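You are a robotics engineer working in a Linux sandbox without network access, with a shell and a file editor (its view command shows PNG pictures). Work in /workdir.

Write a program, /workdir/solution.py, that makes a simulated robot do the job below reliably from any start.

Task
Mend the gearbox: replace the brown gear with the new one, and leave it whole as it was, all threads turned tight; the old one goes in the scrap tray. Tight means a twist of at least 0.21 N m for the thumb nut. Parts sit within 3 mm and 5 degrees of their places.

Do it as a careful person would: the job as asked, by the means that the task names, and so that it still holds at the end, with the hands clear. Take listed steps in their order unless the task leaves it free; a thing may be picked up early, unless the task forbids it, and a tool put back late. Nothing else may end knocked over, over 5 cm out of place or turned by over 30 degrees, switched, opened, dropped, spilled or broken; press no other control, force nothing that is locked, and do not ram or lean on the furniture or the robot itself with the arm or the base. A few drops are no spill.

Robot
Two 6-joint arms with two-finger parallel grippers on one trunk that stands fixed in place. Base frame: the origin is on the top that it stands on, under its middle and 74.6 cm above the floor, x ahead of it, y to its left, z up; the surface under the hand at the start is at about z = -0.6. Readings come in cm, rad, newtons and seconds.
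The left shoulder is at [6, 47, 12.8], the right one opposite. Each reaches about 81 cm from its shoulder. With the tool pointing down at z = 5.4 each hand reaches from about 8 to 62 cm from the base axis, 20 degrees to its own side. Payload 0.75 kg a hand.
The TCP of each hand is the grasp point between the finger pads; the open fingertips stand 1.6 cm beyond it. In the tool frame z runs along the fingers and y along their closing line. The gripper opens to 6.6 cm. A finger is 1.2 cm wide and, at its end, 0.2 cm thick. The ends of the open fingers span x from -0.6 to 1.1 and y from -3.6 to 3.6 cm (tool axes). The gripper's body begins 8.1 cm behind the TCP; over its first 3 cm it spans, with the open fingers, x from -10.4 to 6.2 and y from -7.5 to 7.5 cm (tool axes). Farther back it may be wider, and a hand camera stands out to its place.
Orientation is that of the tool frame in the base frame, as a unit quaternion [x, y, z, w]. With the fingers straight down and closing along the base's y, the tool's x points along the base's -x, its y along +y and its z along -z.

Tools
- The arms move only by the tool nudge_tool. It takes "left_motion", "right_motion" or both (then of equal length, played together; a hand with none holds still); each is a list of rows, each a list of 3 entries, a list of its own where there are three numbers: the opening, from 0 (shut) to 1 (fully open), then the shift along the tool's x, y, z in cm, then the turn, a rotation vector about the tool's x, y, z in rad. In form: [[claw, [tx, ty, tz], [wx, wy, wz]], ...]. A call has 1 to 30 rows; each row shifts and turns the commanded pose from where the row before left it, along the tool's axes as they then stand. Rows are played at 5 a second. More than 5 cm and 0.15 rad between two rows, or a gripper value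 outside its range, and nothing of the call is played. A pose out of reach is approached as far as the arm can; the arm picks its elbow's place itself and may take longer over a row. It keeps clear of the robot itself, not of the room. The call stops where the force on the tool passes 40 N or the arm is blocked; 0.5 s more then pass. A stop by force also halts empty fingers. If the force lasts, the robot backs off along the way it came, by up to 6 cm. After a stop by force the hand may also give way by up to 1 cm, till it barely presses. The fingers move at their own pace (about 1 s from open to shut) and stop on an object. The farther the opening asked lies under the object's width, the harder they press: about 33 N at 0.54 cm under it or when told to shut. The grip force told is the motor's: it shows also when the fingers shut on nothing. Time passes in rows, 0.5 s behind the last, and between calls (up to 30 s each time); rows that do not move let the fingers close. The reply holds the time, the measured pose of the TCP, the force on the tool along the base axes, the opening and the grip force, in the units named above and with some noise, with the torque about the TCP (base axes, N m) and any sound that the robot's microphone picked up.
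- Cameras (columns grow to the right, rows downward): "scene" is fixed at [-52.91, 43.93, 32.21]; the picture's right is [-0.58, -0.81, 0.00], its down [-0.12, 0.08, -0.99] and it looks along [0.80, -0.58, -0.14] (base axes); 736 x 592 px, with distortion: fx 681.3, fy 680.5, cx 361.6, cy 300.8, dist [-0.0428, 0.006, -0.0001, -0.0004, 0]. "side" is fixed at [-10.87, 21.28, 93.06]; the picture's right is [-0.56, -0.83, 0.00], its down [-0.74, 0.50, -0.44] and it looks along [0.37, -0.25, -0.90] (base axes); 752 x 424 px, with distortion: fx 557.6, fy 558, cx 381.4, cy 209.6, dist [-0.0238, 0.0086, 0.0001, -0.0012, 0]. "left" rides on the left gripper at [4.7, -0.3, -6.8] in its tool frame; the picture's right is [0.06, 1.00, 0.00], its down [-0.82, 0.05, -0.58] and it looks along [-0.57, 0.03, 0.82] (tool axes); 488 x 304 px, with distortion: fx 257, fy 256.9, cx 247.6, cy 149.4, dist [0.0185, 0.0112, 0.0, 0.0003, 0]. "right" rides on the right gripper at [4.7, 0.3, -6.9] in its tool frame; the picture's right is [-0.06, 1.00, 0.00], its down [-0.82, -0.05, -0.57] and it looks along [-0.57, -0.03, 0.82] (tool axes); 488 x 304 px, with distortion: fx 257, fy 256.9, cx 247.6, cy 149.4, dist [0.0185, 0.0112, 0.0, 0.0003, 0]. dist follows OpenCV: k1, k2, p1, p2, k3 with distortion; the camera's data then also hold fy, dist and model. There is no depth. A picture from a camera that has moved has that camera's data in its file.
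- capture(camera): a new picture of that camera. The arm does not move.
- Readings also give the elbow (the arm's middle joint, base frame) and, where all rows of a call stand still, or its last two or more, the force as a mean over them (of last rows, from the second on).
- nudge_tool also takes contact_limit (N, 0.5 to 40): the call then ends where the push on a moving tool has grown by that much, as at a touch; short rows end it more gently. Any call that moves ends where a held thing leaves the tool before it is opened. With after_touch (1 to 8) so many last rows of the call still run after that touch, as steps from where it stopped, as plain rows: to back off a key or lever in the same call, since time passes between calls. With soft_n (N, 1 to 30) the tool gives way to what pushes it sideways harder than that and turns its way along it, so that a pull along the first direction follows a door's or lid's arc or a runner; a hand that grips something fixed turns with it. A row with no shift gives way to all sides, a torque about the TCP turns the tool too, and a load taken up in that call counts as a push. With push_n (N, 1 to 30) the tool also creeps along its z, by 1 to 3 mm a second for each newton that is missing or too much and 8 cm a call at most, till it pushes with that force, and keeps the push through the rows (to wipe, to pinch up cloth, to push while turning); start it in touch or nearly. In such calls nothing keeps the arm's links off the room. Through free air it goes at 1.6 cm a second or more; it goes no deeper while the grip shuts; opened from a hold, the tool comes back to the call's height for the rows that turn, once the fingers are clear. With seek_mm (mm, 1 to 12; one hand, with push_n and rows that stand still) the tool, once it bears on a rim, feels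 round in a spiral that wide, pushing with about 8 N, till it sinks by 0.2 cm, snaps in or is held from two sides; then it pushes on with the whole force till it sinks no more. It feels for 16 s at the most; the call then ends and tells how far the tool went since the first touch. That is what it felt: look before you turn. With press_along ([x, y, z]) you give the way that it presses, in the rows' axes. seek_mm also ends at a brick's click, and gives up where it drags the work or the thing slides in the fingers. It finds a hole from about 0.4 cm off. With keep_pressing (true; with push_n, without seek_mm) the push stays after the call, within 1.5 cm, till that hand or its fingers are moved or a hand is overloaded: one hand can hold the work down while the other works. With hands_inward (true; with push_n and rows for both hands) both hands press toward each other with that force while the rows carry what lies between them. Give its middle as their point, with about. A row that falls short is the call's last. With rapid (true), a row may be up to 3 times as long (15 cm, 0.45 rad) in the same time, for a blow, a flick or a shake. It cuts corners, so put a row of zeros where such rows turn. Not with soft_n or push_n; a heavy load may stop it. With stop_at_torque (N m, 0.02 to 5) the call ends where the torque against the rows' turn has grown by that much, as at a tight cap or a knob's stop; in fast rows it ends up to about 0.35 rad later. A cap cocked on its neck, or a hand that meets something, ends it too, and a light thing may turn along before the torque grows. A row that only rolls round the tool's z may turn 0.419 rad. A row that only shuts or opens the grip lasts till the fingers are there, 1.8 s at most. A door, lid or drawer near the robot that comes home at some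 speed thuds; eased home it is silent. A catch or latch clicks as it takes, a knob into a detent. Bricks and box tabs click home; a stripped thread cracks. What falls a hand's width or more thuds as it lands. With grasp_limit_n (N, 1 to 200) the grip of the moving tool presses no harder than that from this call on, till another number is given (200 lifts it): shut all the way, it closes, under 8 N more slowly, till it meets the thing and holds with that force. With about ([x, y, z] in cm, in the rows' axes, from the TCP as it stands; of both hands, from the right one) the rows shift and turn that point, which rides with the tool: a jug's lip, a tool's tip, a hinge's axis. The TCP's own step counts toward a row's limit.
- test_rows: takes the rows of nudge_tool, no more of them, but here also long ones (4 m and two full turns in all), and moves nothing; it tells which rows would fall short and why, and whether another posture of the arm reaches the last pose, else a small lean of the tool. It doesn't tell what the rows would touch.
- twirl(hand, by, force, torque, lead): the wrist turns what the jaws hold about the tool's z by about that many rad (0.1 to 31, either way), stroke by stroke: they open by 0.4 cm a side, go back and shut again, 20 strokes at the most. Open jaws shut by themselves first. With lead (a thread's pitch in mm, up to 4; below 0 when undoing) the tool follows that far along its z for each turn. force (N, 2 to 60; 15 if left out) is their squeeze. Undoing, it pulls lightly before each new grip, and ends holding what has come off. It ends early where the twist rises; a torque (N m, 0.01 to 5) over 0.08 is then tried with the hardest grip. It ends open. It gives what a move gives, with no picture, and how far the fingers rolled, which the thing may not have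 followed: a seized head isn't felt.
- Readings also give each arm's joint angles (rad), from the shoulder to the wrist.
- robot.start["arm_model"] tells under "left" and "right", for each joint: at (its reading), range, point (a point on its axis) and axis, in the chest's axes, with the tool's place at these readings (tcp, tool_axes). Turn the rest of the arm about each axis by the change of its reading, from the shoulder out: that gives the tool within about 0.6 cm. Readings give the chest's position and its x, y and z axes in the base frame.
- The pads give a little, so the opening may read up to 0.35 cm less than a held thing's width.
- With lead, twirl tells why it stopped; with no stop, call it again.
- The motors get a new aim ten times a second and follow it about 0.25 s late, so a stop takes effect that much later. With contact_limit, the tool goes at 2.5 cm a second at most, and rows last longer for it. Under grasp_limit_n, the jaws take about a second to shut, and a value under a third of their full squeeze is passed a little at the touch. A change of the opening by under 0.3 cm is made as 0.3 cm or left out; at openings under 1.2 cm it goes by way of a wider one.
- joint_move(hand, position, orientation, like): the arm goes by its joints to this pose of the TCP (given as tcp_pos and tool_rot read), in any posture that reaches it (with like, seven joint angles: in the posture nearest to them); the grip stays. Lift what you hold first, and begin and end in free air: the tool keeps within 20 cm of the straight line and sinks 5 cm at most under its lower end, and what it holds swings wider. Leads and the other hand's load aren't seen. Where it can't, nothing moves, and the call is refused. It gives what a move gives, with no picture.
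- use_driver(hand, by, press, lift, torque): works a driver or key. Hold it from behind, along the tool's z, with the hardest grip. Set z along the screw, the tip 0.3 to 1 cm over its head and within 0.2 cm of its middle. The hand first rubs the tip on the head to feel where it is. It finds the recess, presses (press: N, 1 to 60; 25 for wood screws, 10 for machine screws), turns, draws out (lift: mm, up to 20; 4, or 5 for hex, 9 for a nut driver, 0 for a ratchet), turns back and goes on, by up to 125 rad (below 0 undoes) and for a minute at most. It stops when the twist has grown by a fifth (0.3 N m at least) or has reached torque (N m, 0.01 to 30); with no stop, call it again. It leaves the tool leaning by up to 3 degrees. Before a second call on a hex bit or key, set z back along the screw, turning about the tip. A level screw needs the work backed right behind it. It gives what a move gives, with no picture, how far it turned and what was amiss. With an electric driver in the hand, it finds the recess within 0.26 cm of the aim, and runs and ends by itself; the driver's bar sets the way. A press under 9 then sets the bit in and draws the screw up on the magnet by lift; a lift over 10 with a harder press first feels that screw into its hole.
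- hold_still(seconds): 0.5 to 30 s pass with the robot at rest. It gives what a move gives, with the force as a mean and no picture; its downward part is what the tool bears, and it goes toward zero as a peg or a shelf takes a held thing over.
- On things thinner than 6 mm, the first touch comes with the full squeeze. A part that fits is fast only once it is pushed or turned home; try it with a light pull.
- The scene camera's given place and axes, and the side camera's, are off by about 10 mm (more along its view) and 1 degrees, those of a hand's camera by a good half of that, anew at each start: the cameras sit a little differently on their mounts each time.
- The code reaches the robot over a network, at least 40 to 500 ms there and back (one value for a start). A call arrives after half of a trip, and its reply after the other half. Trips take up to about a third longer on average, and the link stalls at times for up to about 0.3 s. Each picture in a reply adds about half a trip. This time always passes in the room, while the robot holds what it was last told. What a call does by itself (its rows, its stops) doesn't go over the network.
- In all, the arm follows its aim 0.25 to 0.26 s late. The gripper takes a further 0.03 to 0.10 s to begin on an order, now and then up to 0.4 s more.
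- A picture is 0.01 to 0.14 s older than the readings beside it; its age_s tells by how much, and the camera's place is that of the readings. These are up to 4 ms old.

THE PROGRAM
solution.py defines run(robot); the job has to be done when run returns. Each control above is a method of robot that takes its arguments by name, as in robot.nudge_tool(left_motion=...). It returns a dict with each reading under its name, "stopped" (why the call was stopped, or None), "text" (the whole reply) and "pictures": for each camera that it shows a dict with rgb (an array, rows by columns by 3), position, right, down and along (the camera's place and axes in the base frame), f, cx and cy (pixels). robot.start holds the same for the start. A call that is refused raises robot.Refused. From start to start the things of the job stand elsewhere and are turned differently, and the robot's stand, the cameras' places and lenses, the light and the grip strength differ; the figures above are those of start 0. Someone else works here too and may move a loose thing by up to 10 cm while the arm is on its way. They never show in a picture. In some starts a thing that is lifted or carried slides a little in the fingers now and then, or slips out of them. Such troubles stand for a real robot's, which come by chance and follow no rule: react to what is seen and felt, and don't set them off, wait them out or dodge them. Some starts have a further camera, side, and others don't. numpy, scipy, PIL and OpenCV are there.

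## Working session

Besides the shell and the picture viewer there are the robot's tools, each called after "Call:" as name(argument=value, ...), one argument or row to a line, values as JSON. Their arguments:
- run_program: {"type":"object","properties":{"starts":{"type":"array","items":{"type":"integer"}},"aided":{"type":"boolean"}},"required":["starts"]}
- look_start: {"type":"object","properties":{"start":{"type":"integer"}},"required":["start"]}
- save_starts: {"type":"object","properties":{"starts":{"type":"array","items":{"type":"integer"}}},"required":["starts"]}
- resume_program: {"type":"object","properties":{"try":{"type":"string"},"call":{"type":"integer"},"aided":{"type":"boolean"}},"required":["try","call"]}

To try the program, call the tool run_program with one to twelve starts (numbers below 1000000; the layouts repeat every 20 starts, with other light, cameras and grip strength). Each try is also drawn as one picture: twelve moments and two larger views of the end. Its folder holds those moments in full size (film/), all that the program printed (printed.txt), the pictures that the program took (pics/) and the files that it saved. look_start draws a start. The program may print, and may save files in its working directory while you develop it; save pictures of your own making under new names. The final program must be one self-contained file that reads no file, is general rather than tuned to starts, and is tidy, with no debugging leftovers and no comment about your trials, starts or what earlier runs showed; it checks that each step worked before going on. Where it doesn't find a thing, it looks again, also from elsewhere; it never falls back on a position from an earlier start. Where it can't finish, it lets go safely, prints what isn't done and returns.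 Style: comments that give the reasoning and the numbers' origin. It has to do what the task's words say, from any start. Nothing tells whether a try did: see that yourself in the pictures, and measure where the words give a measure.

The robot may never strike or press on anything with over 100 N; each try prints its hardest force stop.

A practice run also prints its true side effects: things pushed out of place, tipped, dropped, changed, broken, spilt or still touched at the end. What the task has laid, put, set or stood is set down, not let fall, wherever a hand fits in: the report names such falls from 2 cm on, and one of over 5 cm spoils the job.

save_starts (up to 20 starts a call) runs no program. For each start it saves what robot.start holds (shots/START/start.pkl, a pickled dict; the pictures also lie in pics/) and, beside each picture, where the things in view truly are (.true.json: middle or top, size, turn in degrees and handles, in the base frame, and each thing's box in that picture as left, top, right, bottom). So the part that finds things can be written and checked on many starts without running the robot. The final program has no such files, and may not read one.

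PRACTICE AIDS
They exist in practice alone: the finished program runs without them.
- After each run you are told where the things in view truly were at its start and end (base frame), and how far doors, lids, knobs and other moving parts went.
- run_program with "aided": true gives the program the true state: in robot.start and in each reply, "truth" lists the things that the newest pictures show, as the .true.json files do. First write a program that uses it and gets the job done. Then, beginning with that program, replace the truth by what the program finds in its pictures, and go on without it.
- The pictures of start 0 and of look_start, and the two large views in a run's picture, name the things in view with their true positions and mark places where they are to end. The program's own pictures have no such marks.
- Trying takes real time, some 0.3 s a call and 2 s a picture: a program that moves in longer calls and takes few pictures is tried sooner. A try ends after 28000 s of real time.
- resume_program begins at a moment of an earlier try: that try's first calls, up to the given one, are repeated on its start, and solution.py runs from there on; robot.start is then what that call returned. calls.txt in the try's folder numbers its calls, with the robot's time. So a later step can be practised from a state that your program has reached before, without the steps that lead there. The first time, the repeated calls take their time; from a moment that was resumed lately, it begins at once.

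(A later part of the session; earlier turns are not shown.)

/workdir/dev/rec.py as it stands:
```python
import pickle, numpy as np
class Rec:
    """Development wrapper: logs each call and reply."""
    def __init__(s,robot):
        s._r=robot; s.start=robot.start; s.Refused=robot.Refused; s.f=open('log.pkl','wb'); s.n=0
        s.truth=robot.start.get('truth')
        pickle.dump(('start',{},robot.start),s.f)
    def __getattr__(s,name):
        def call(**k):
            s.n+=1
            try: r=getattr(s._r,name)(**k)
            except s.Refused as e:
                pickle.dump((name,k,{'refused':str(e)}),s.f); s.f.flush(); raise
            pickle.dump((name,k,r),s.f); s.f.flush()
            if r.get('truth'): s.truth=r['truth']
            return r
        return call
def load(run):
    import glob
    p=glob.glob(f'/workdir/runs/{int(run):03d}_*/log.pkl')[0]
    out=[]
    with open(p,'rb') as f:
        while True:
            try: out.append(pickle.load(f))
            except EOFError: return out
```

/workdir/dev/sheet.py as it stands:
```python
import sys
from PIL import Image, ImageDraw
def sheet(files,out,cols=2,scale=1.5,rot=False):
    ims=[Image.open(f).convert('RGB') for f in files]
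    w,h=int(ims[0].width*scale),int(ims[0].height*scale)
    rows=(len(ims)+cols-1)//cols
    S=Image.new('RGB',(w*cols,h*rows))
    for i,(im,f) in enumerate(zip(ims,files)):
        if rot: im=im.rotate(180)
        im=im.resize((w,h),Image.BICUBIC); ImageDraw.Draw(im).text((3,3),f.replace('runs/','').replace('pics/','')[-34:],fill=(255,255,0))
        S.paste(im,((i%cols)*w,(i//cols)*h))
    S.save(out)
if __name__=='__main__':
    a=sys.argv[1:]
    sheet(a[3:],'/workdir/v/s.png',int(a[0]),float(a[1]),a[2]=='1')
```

Call:
run_program(
  starts=[9],
  aided=true,
)

```text
start 9: the program ran to its end; ended at 146 s after 128 calls; force stops 0; side effects: none; picture: runs/004_start9/film.png
truly, at the start (base frame, cm): brass pinion middle [31.9, 12.5, 3.6], turned -84.0 degrees; large gear middle [32.9, 2.5, 2.2], turned -84.0 degrees; new gear middle [13.3, -7.0, 0.8], turned 44.0 degrees; bridge bar middle [32.4, 7.0, 4.0], turned -84.0 degrees; hand wheel middle [31.9, 12.5, 7.4], turned -84.0 degrees; thumb nut middle [31.4, 17.8, 5.4], turned -84.0 degrees; thumb nut middle [33.5, -3.7, 5.4], turned -84.0 degrees; brown gear middle [32.3, 8.5, 2.2], turned -84.0 degrees; scrap top [47.2, -11.0, 0.0], turned 72.0 degrees; scrap tray middle [47.2, -11.0, 0.8], turned 72.0 degrees; leaflet middle [67.2, 5.9, 12.9], turned -87.0 degrees
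truly, at the end (base frame, cm): brass pinion middle [31.9, 12.5, 3.6], turned -87.0 degrees; large gear middle [32.9, 2.5, 2.2], turned -86.0 degrees; new gear middle [11.9, -5.8, 0.8], turned 41.0 degrees; bridge bar middle [32.4, 7.0, 4.0], turned -84.0 degrees; hand wheel middle [31.9, 12.6, 7.4], turned -86.0 degrees; thumb nut middle [31.4, 17.8, 5.4], turned -84.0 degrees; thumb nut middle [33.5, -3.7, 5.4], turned -84.0 degrees; brown gear middle [32.3, 8.4, 2.2], turned -80.0 degrees; scrap top [47.2, -11.0, 0.0], turned 72.0 degrees; scrap tray middle [47.2, -11.0, 0.8], turned 72.0 degrees
```

```bash
cd /workdir; grep -v None runs/004_start9/out.txt; tail -49 runs/004_start9/out.txt | head -17; tail -16 runs/004_start9/out.txt; F=$(ls runs/004_start9/pics/*_left.png); python3 dev/sheet.py 2 1.7 1 $(echo "$F" | sed -n '19,23p;32p')
```

```text
left 86.8 [28. 12. 18.] err [-4.89  0.13 -0.01] [ 2.31  3.6  -7.13] [3.0, -5.9, 1.6] None
left 88.1 [28.2 12.  18. ] err [-5.13  0.15  0.  ] [ 2.52  3.76 -7.44] [-0.2, -2.0, -0.8] None
left 89.3 [28.4 12.  18. ] err [-5.33  0.16  0.  ] [ 2.47  3.66 -7.54] [1.2, -1.9, -0.7] None
left 90.5 [28.6 12.  18. ] err [-5.54  0.23  0.13] [ 2.62  3.71 -7.79] [-1.4, 2.4, -2.7] None
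left 91.8 [28.8 12.  18. ] err [-5.52  0.2   0.3 ] [ 2.31  3.61 -7.69] [-2.2, 4.5, -2.2] None
left 93.0 [29. 12. 18.] err [-5.64  0.22  0.32] [ 2.31  3.61 -7.69] [-4.0, 4.8, -1.8] None
left 94.2 [28.8 12.  18. ] err [-5.44  0.21  0.33] [ 2.31  3.61 -7.69] [-1.4, 1.7, 0.3] None
left 95.5 [28.6 12.  18. ] err [-5.24  0.21  0.33] [ 2.31  3.61 -7.69] [0.6, 0.0, -0.6] None
left 96.7 [28.4 12.  18. ] err [-5.04  0.21  0.29] [ 2.31  3.61 -7.69] [2.9, -5.9, 1.2] None
left 97.9 [28.2 12.  18. ] err [-4.87  0.24  0.23] [ 2.47  3.66 -7.54] [3.1, -6.3, 1.7] None
left 99.2 [28. 12. 18.] err [-4.92  0.29  0.24] [ 2.47  3.66 -7.54] [4.3, -6.0, 2.1] None
left 100.4 [27.8 12.  18. ] err [-4.91  0.26  0.21] [ 2.46  3.66 -7.64] [4.5, -5.5, 2.0] None
left 101.6 [27.6 12.  18. ] err [-4.92  0.31  0.24] [ 2.46  3.66 -7.64] [3.9, -5.9, 1.9] None
left 102.9 [27.4 12.  18. ] err [-4.91  0.28  0.27] [ 2.46  3.66 -7.64] [3.0, -5.9, 0.7] None
left 104.1 [27.6 12.  18. ] err [-5.11  0.28  0.27] [ 2.46  3.66 -7.64] [0.9, -2.8, -0.2] None
left 105.3 [27.8 12.  18. ] err [-5.31  0.28  0.27] [ 2.46  3.66 -7.64] [0.6, -0.8, -0.8] None
left 106.7 [28. 12. 18.] err [-5.49  0.29  0.27] [ 2.47  3.66 -7.69] [-0.6, 1.1, -0.6] None
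left 127.6 [28.  12.  18.2] err [-5.26  0.13  0.05] [ 2.67  3.82 -7.69] [-0.4, -0.1, -2.1] None
left 128.9 [28.  12.  18.4] err [-5.3   0.23 -0.14] [ 2.97  3.93 -7.69] [-0.8, 1.1, -3.3] None
left 130.1 [28.  12.  18.6] err [-5.32  0.25 -0.24] [ 3.08  3.88 -7.69] [-1.6, 1.2, -3.5] None
left 131.3 [28.  12.  18.8] err [-5.33  0.28 -0.24] [ 3.12  3.99 -7.69] [-0.7, 0.9, -3.4] None
left 132.5 [28. 12. 19.] err [-5.32  0.21 -0.14] [ 3.02  4.03 -7.69] [-1.1, 1.1, -2.6] None
left 133.8 [28.  12.  18.8] err [-5.26  0.13  0.02] [ 2.92  3.83 -7.69] [2.0, -2.4, 0.1] None
left 135.0 [28.  12.  18.6] err [-5.24  0.04  0.21] [ 2.62  3.72 -7.69] [2.2, -4.7, 1.2] None
left 136.2 [28.  12.  18.4] err [-5.19 -0.01  0.35] [ 2.47  3.66 -7.69] [3.0, -6.2, 2.2] None
left 137.4 [28.  12.  18.2] err [-5.21 -0.01  0.25] [ 2.31  3.61 -7.69] [1.7, -5.5, 0.9] None
left 138.7 [28. 12. 18.] err [-5.19 -0.05  0.41] [ 2.26  3.5  -7.64] [1.9, -4.8, 2.0] None
left 139.9 [28.  12.  17.8] err [-5.19  0.01  0.38] [ 2.42  3.56 -7.69] [1.7, -5.7, 1.6] None
left 141.1 [28.  12.  17.6] err [-5.2   0.    0.39] [ 2.26  3.5  -7.79] [3.3, -5.9, 0.9] None
left 142.3 [28.  12.  17.4] err [-5.22  0.03  0.42] [ 2.26  3.5  -7.79] [2.7, -5.3, 2.0] None
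left 143.6 [28.  12.  17.6] err [-5.22  0.03  0.22] [ 2.26  3.5  -7.79] [0.9, -5.2, 1.0] None
left 144.8 [28.  12.  17.8] err [-5.27  0.16  0.  ] [ 2.62  3.72 -7.69] [1.4, -2.4, -0.8] None
left 146.1 [28. 12. 18.] err [-5.34  0.3  -0.18] [ 3.02  4.03 -7.69] [0.3, 0.2, -2.9] None
```

View /workdir/v/s.png

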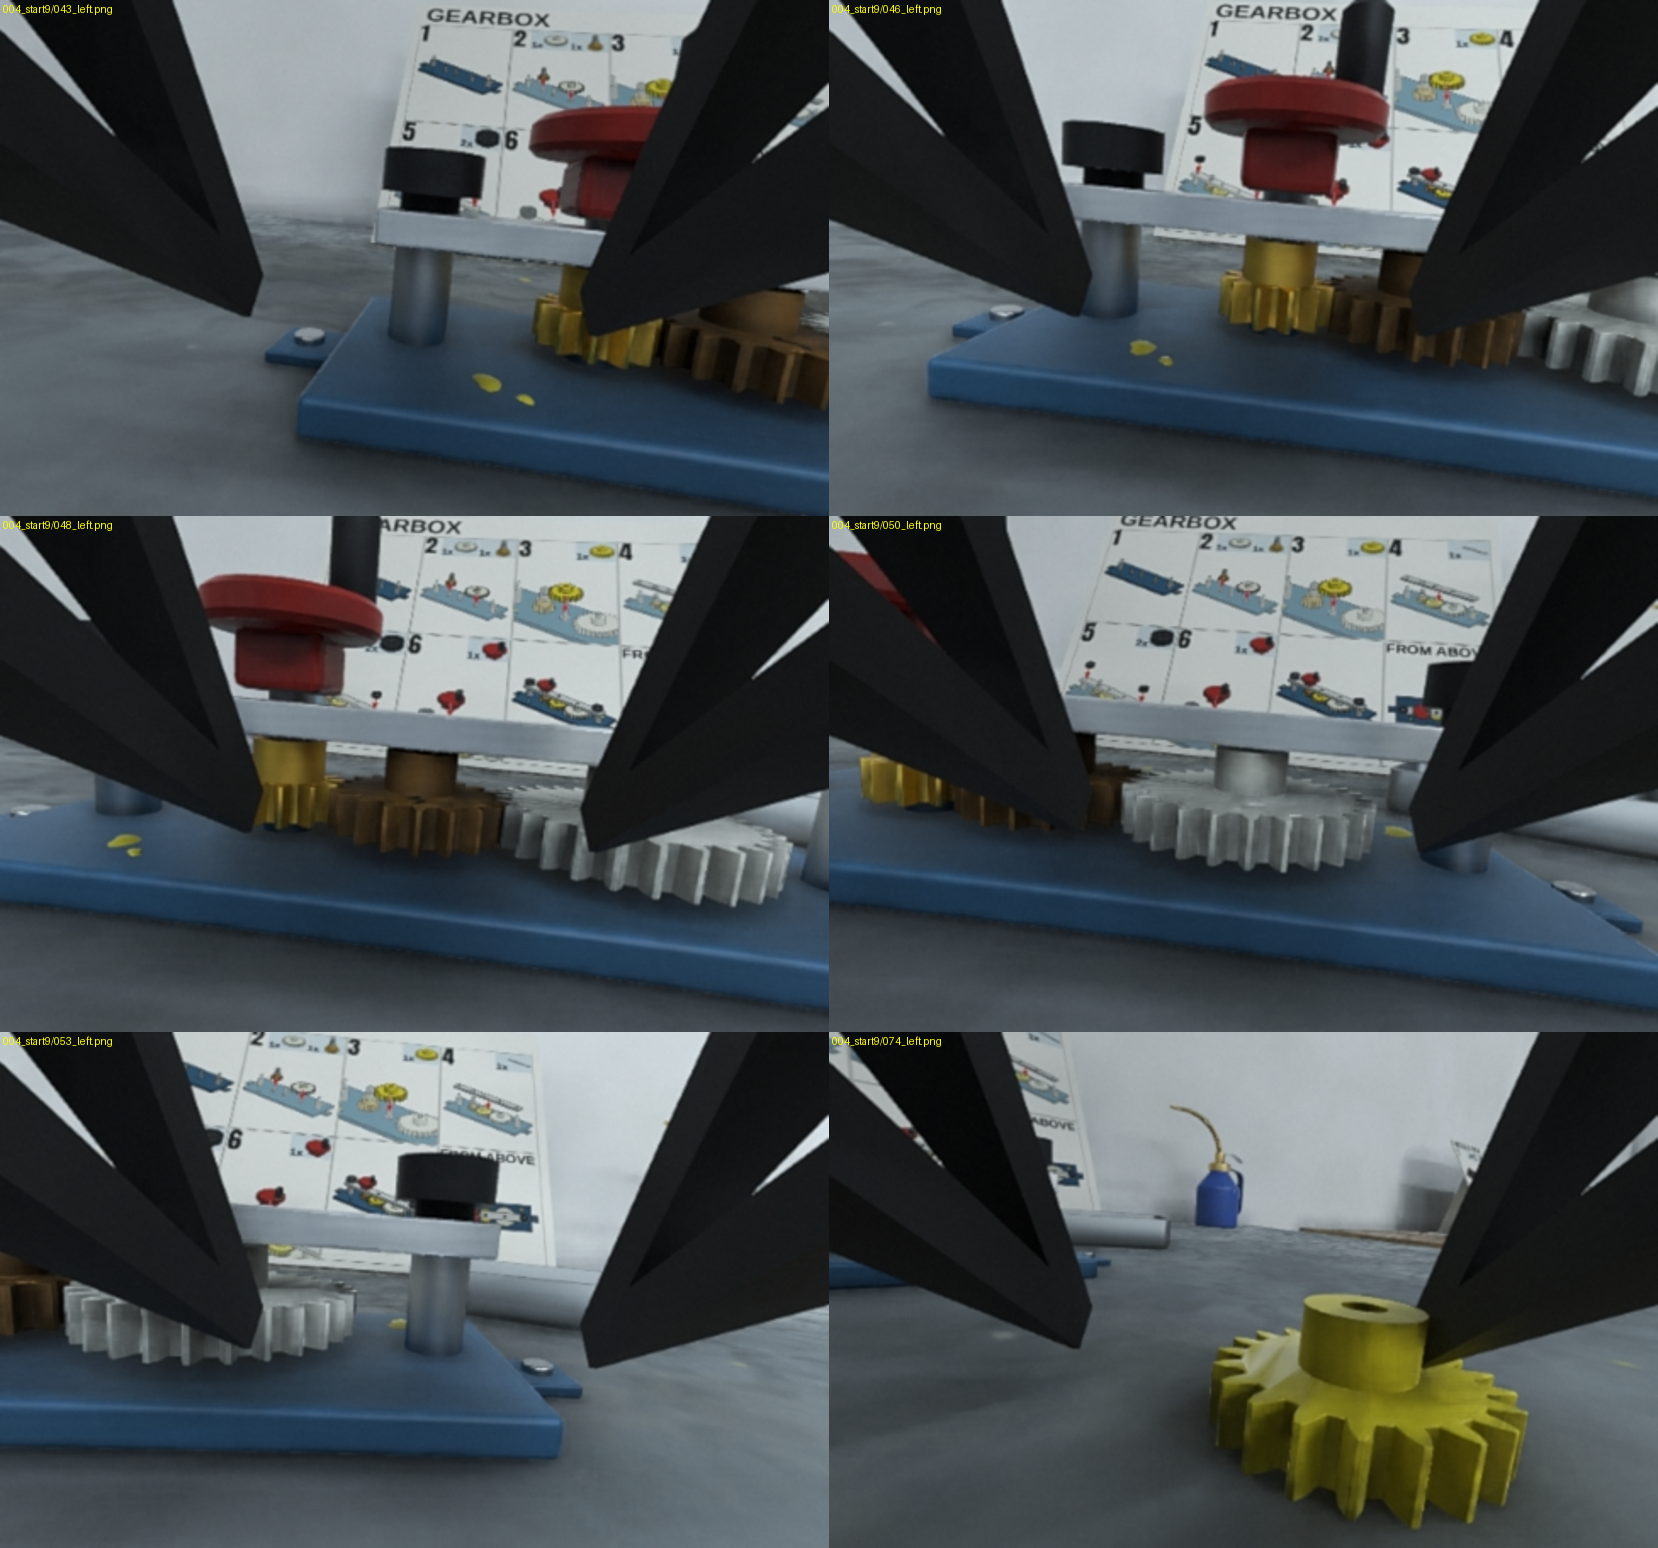

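```bash
cd /workdir; head -42 runs/004_start9/out.txt; python3 -c "
import sys; sys.path.insert(0,'dev')
from rec import load
L=load(4)
base=set(L[2][2].keys())
for i,(n,k,r) in enumerate(L):
    if n=='nudge_tool':
        e={a:r[a] for a in r if a not in base}
        if e: print(i,e)
"
```

```text
right 2.8 [ 25. -35.  25.] err [-0.13  0.14 -0.01] [ 0.57 -0.34  0.  ] [2.9, 2.7, 2.0] None
left 4.4 [32.4  7.  19.6] err [-0.32  0.02  0.01] [ 0.06 -0.17 -0.42] [-6.1, 5.7, -2.1] None
left 6.0 [32.4  7.  16.6] err [-0.27  0.06 -0.05] [ 0.12 -0.01  0.1 ] [-8.7, 7.4, -2.5] None
left 8.0 [31.88 11.97 14.6 ] err [ 0.28 -0.09 -0.41] [0.29 0.36 0.19] [4.9, -5.0, 1.7] None
left 10.9 [32.19  8.99 14.6 ] err [0.09 0.29 0.04] [0.   0.   0.01] [-4.3, 4.8, -1.7] None
left 12.9 [32.19  8.99 14.6 ] err [0.11 0.24 0.03] [0.33 0.11 0.83] [-3.4, 5.0, -2.0] None
left 14.9 [32.19  8.99 14.6 ] err [0.16 0.22 0.02] [ 0.23 -0.1   0.54] [-4.2, 5.1, -2.7] None
left 16.9 [32.19  8.99 14.6 ] err [0.12 0.19 0.02] [0.02 0.11 0.46] [-1.5, 1.5, -0.6] None
left 18.9 [32.19  8.99 14.6 ] err [0.15 0.21 0.01] [0.15 0.05 0.77] [-2.2, 5.0, -1.0] None
left 20.9 [32.19  8.99 14.6 ] err [0.06 0.25 0.  ] [0.23 0.26 0.65] [-4.1, 7.2, -1.9] None
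left 22.9 [32.19  8.99 14.6 ] err [0.18 0.15 0.  ] [-0.1  -0.06  0.74] [0.1, 1.4, -0.2] None
left 25.0 [32.19  8.99 14.6 ] err [0.15 0.2  0.06] [ 0.14 -0.07  0.62] [-3.5, 6.0, -1.4] None
left 27.0 [32.19  8.99 14.6 ] err [0.13 0.11 0.06] [ 0.12 -0.11  0.42] [-1.2, 1.5, -0.2] None
left 30.6 [31.15 18.93 13.6 ] err [-0.18 -0.24 -0.26] [ 0.15  0.17 -0.73] [4.2, -5.1, 1.0] None
left 32.2 [31.25 17.94  8.6 ] err [0.2  0.1  0.65] [-0.55 -0.43  0.  ] [1.7, -0.7, 2.0] None
left 34.6 [31.25 17.94  8.6 ] err [0.22 0.05 0.37] [-0.45 -0.57  0.21] [-1.1, 1.7, 0.0] None
left 37.0 [31.25 17.94  8.6 ] err [-0.34  0.23  0.3 ] [ 0.54  0.6  -0.61] [-6.0, 5.5, 2.9] None
left 38.6 [28.27 17.63  9.6 ] err [ 0.39 -0.17 -0.14] [0.23 0.01 0.07] [4.5, -4.5, 0.3] None
left 41.1 [25.28 17.31  3.6 ] err [ 0.49 -0.28  0.59] [-0.82 -0.42  0.23] [0.3, -0.9, 1.6] None
left 42.7 [25.81 12.34  3.6 ] err [0.44 0.22 0.22] [-0.23 -0.49  0.6 ] [-1.0, 5.8, -0.1] None
left 44.3 [26.33  7.37  3.6 ] err [0.42 0.22 0.18] [-0.03 -0.48  0.43] [-0.7, 5.8, 0.4] None
left 46.1 [26.96  1.4   3.6 ] err [0.51 0.2  0.09] [ 0.02 -0.37  0.58] [-0.8, 6.9, 0.4] None
left 47.7 [27.48 -3.57  3.6 ] err [ 0.42  0.43 -0.12] [ 0.41 -0.34  0.58] [-0.8, 7.2, 0.5] None
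left 50.1 [30.36 -2.26  9.6 ] err [-0.03  0.01  0.03] [ 0.36 -0.21  0.07] [-4.6, 10.8, -2.4] None
left 51.7 [33.45 -2.95  8.6 ] err [-0.33 -0.06  0.05] [ 0.25 -0.33  0.19] [-6.2, 11.3, -1.6] None
left 54.1 [33.45 -2.95  8.6 ] err [-0.25 -0.19 -0.04] [ 0.32 -0.11 -0.01] [-6.9, 12.6, -2.6] None
left 56.5 [33.45 -2.95  8.6 ] err [-0.23 -0.23  0.02] [ 0.42 -0.22  0.  ] [-1.5, 0.6, 0.7] None
left 58.3 [32.71  4.02  8.6 ] err [-0.06 -0.23 -0.72] [0.89 0.13 0.  ] [4.8, -9.1, -0.9] None
left 61.9 [32.61  5.01 13.6 ] err [-0.23  0.02 -1.12] [ 1.34  0.64 -0.84] [-0.4, 1.2, -3.1] None
left 64.5 [15.75 -6.82  9.6 ] err [ 0.42  0.17 -0.08] [ 0.21 -0.44  0.36] [-2.1, 10.5, -1.9] None
left 66.1 [15.75 -6.82  4.6 ] err [ 0.52 -0.26  0.32] [-0.45 -0.57  0.36] [-0.3, 0.5, 2.3] None
left 68.5 [12.46 -4.15  2.1 ] err [ 1.15 -0.48  0.37] [1.4  1.31 0.84] [0.6, -7.6, 2.6] None
left 71.0 [12.46 -4.15 14.6 ] err [ 0.56 -0.59  0.23] [2.35 1.48 0.1 ] [-1.3, 11.0, -3.1] None
left 74.2 [51.3   8.99 17.6 ] err [-5.99 -2.81 -1.23] [ 1.98  4.38 -7.53] [-4.3, 4.3, -1.3] None
left 75.9 [51.3   8.99 17.6 ] err [-5.88 -2.91 -1.21] [ 1.77  4.02 -7.55] [0.2, -0.5, 0.2] None
left 77.5 [51.3   8.99 17.6 ] err [-5.86 -2.82 -1.98] [ 2.54  4.63 -7.48] [-2.4, 2.5, -2.4] None
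left 79.1 [51.3   8.99 17.6 ] err [-5.91 -2.83 -1.28] [ 1.99  4.15 -7.53] [-3.7, 3.3, -1.4] None
left 80.7 [51.3   8.99 17.6 ] err [-5.85 -2.84 -2.43] [ 2.76  4.88 -7.57] [0.7, -1.3, -0.5] None
left 82.3 [51.3   8.99 17.6 ] err [-5.88 -2.78 -1.69] [ 2.55  4.41 -7.48] [-3.4, 3.7, -1.8] None
left 83.9 [51.3   8.99 17.6 ] err [-5.8  -2.89 -2.08] [ 2.33  4.51 -7.61] [5.7, -6.2, 1.3] None
left 86.8 [28. 12. 18.] err [-4.89  0.13 -0.01] [ 2.31  3.6  -7.13] [3.0, -5.9, 1.6] None
left 88.1 [28.2 12.  18. ] err [-5.13  0.15  0.  ] [ 2.52  3.76 -7.44] [-0.2, -2.0, -0.8] None
1 {"right joints allow a turn about the tool's z of": [2.443, -3.491]}
66 {'left hand out of reach, approached as far as the arm can': 'row 12 (row 12: the arm is stretched; short by 1.1 cm and 0.017 rad)'}
```

```bash
cd /workdir; cat > dev/kin0.py <<'E'
import numpy as np
from scipy.spatial.transform import Rotation as Rot
import cv2
def rv(v): return cv2.Rodrigues(np.asarray(v,float))[0]
def lg(R): return Rot.from_matrix(R).as_rotvec()
def T_(R,p):
    T=np.eye(4);T[:3,:3]=R;T[:3,3]=p;return T
J=[0,1,3,4,5,6]
class Kin:
    def __init__(s,st,h):
        m=st['arm_model'][h];c=np.array(st['chest position'])
        s.q0=np.array(m['at'])[J];s.P=np.array(m['point'])[J]+c;a=np.array(m['axis'])[J];s.A=a/np.linalg.norm(a,axis=1)[:,None]
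        s.T0=T_(Rot.from_matrix(np.array(m['tool_axes']).T).as_matrix(),np.array(m['tcp'])+c)
    def fk(s,q,jac=False):
        M=np.eye(4);ax=[];pt=[]
        for i in range(6):
            ax.append(M[:3,:3]@s.A[i]);pt.append(M[:3,:3]@s.P[i]+M[:3,3])
            R=rv(s.A[i]*(q[i]-s.q0[i]));M=M@T_(R,s.P[i]-R@s.P[i])
        T=M@s.T0
        if jac:
            ax=np.array(ax);pt=np.array(pt);return T,np.vstack([np.cross(ax,T[:3,3]-pt).T,ax.T]),ax,pt
        return T
    def ik(s,T,q):
        q=q.copy()
        for _ in range(20):
            F,Jm,_,_=s.fk(q,True);q+=np.linalg.solve(Jm,np.r_[T[:3,3]-F[:3,3],lg(T[:3,:3]@F[:3,:3].T)])
        return q
E
cat > /tmp/a.py <<'E'
import sys; sys.path.insert(0,'dev')
from rec import load
from kin0 import *
np.set_printoptions(precision=2,suppress=True,linewidth=200)
L=load(4);K=Kin(L[0][2],'left')
last=None
for i,(n,k,r) in enumerate(L[:66]):
    if n=='nudge_tool': last=r
    if n=='capture' and i%3==0:
        q=np.array(last['left_joint angles'])[J];F=K.fk(q);M=T_(Rot.from_quat(last['left_tool_rot']).as_matrix(),last['left_tcp_pos'])
        p=r['pictures']['left'];C=T_(np.array([p['right'],p['down'],p['along']]).T,p['position']);X=np.linalg.inv(M)@C
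        print(i,F[:3,3]-M[:3,3],np.degrees(lg(F[:3,:3]@M[:3,:3].T)),X[:3,3],np.degrees(lg(X[:3,:3])))
i0=len(L)-49
r=L[i0][2];C=T_(Rot.from_quat(r['left_tool_rot']).as_matrix(),r['left_tcp_pos'])
E=[];Tq=[]
for n,k,r in L[i0+1:]:
    for g,t,w in k['left_motion']: C=C@T_(rv(w),t)
    q=np.array(r['left_joint angles'])[J];qc=K.ik(C,q);Jm=K.fk(q,True)[1]
    tau=Jm.T@np.r_[np.array(r['left_wrist_force'])/100,r['left_torque']]
    E.append(qc-q);Tq.append(tau)
    if len(E)<=32:print((q*1000).round(),((qc-q)*1000).round(),tau)
E=np.array(E);Tq=np.array(Tq)
for j in range(6):
    p=np.polyfit(E[:,j],Tq[:,j],1);print(j,p,np.std(Tq[:,j]-np.polyval(p,E[:,j])),np.ptp(E[:,j]))
E
python3 /tmp/a.py
```

```text
3 [0.04 0.05 0.01] [0.   0.04 0.03] [ 4.77 -0.25 -6.85] [-28.03 -26.37  83.61]
9 [ 0.03  0.03 -0.04] [ 0.06 -0.01 -0.08] [ 4.79 -0.25 -6.82] [-28.16 -26.41  83.7 ]
15 [-0.    0.04  0.05] [ 0.03 -0.11  0.04] [ 4.8  -0.27 -6.85] [-28.09 -26.36  83.63]
21 [0.03 0.01 0.04] [ 0.04 -0.07  0.01] [ 4.77 -0.22 -6.83] [-27.96 -26.47  83.67]
27 [0.04 0.09 0.01] [0.12 0.1  0.1 ] [ 4.8  -0.26 -6.84] [-27.89 -26.46  83.55]
33 [0.02 0.02 0.  ] [ 0.06  0.01 -0.02] [ 4.79 -0.27 -6.84] [-28.12 -26.35  83.66]
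39 [-0.    0.03  0.03] [ 0.04 -0.   -0.04] [ 4.8  -0.24 -6.86] [-28.01 -26.43  83.76]
45 [0.04 0.08 0.01] [-0.   -0.01  0.17] [ 4.84 -0.25 -6.84] [-28.06 -26.35  83.66]
51 [0.04 0.03 0.02] [-0.04 -0.08  0.05] [ 4.81 -0.27 -6.83] [-28.07 -26.45  83.65]
57 [-0.01  0.01 -0.04] [-0.    0.03 -0.02] [ 4.81 -0.26 -6.84] [-28.04 -26.41  83.74]
63 [-0.02  0.03 -0.01] [-0.02  0.06 -0.01] [ 4.82 -0.26 -6.84] [-27.96 -26.43  83.57]
[1098.  152. 1541.   33. 1520.   93.] [-4.  4. -5.  0. -3. -0.] [ 0.34  0.34 -0.23  0.18 -0.4   0.07]
[1098.  152. 1541.   33. 1520.   91.] [-8.  7. -9.  0. -2. -2.] [-0.14  0.35 -0.37 -0.09 -0.5   0.05]
[1098.  152. 1538.   33. 1525.   87.] [-12.  11. -11.  -0.  -6.  -2.] [ 0.01  0.85  1.37 -0.03  0.46  0.07]
[1093.  152. 1531.   33. 1529.   84.] [-12.  15.  -9.  -0.  -8.  -3.] [-0.05  0.51  1.72 -0.07  0.89  0.04]
[1091.  152. 1531.   33. 1529.   82.] [-14.  19. -14.  -1.  -7.  -5.] [0.5  0.38 1.95 0.24 1.2  0.06]
[1091.  152. 1531.   33. 1527.   82.] [-10.  15.  -9.  -0.  -6.  -1.] [ 0.18 -0.16  0.49  0.06  0.51  0.01]
[1091.  152. 1531.   33. 1527.   82.] [-5. 11. -4. -0. -8.  3.] [-0.17  0.24  0.1  -0.15 -0.07 -0.04]
[1091.  152. 1531.   33. 1527.   82.] [-1.  7.  1.  0. -9.  7.] [ 0.08 -0.09 -1.86  0.02 -1.28 -0.06]
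[1091.  152. 1534.   33. 1525.   84.] [ 3.  4.  2.  0. -8.  9.] [ 0.1  -0.19 -2.03  0.02 -1.28 -0.07]
[1096.  147. 1541.   33. 1524.   89.] [ 2.  5.  0.  1. -8.  8.] [-0.39 -0.36 -2.24 -0.24 -1.36 -0.08]
[1101.  143. 1543.   33. 1524.   93.] [ 1.  5.  3.  1. -9.  8.] [-0.59 -0.36 -2.16 -0.35 -1.32 -0.03]
[1105.  140. 1548.   33. 1522.   96.] [ 1.  4.  2.  1. -8.  9.] [-0.32 -0.3  -2.14 -0.2  -1.33 -0.05]
[1110.  138. 1550.   33. 1522.  101.] [ 0.  3.  5.  1. -9.  8.] [ 0.02  0.14 -1.7  -0.05 -1.26 -0.09]
[1110.  138. 1552.   33. 1522.  101.] [-4.  6. -2.  1. -8.  4.] [ 0.15  0.2  -0.66  0.06 -0.62  0.  ]
[1110.  138. 1552.   33. 1522.  101.] [-8. 10. -6.  1. -7. -0.] [-0.08  0.32 -0.04 -0.09 -0.24  0.  ]
[1110.  138. 1552.   33. 1522.   98.] [-12.  14. -11.   1.  -6.  -1.] [-0.02  0.19  0.49 -0.05  0.27  0.05]
[1108.  138. 1552.   33. 1522.   98.] [-13.   8.  -4.   0.  -7.  -4.] [-0.01  0.   -0.49 -0.   -0.3   0.05]
[1105.  136. 1555.   33. 1518.   94.] [-13.   5.   0.   0.  -5.  -3.] [ 0.4  -0.21 -2.04  0.26 -1.34  0.06]
[1101.  133. 1562.   33. 1518.   91.] [-12.   2.   1.   0.  -6.  -3.] [-0.14  0.24 -1.54 -0.04 -1.12  0.06]
[1100.  127. 1564.   33. 1518.   89.] [-14.   3.   6.  -0.  -8.  -4.] [ 0.13 -0.13 -2.03  0.11 -1.39  0.07]
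[1096.  124. 1567.   33. 1518.   86.] [-13.   0.  10.  -0.  -9.  -4.] [ 0.29 -0.23 -2.35  0.22 -1.56  0.08]
[1096.  124. 1567.   33. 1518.   86.] [-10.   6.   3.  -0.  -8.  -1.] [-0.06 -0.13 -1.3   0.02 -0.85  0.03]
[1096.  124. 1567.   33. 1518.   86.] [-7. 11. -4.  0. -6.  2.] [-0.19  0.36  0.36 -0.15  0.05  0.  ]
[1096.  124. 1564.   33. 1520.   86.] [-4. 17. -9.  0. -7.  5.] [ 0.18  0.61  1.73 -0.    0.82 -0.03]
[1096.  127. 1555.   33. 1525.   87.] [ -1.  19.  -7.   0. -10.   7.] [-0.52  0.63  2.23 -0.39  1.18 -0.06]
[1096.  131. 1552.   33. 1525.   89.] [  2.  21. -11.   1.  -9.   8.] [-0.45  1.02  2.37 -0.35  1.1  -0.07]
[1101.  136. 1543.   33. 1525.   93.] [-0. 21. -9.  1. -7.  7.] [-0.35  0.52  2.18 -0.3   1.22 -0.04]
[1103.  141. 1538.   33. 1529.   94.] [  0.  22. -11.   1.  -9.   8.] [ 0.15  0.44  1.77  0.    1.01 -0.07]
[1107.  148. 1527.   33. 1531.   98.] [ -1.  21.  -8.   1. -10.   7.] [-0.29  0.44  1.88 -0.25  1.04 -0.06]
[1107.  148. 1525.   33. 1531.   98.] [ -4.  15.   2.   1. -11.   4.] [-0.1   0.17  0.3  -0.06  0.13 -0.02]
[1107.  148. 1525.   33. 1531.   98.] [ -6.   9.   9.   1. -13.   2.] [-0.12 -0.51 -1.61 -0.08 -0.81 -0.  ]
[1107.  148. 1536.   33. 1525.   98.] [-9.  4.  5.  1. -9. -1.] [-0.45  0.21 -0.98 -0.21 -0.81  0.06]
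0 [-24.33  -0.19] 0.23139751460907068 0.016299242411814685
1 [18.81  0.07] 0.44248357626766566 0.021468723307428397
2 [-186.95   -0.68] 0.7489908581542462 0.023989987949319502
3 [-103.06    0.02] 0.15035262122619075 0.0022288848032687783
4 [56.94  0.1 ] 0.8358070798448797 0.012337584598874685
5 [-11.05   0.03] 0.026519556059625242 0.014118272384736924
```

```bash
cd /workdir; python3 dev/sheet.py 3 0.68 0 $(for s in 6 7 8 10 11 12 13 14 15 17 18 19; do echo shots/$s/pics/000_side.png; done); cp v/s.png v/a.png;  F=$(ls runs/004_start9/pics/*_left.png); python3 dev/sheet.py 3 1.05 0 $(echo "$F" | sed -n '35,40p')
```

```text
(no output)
```

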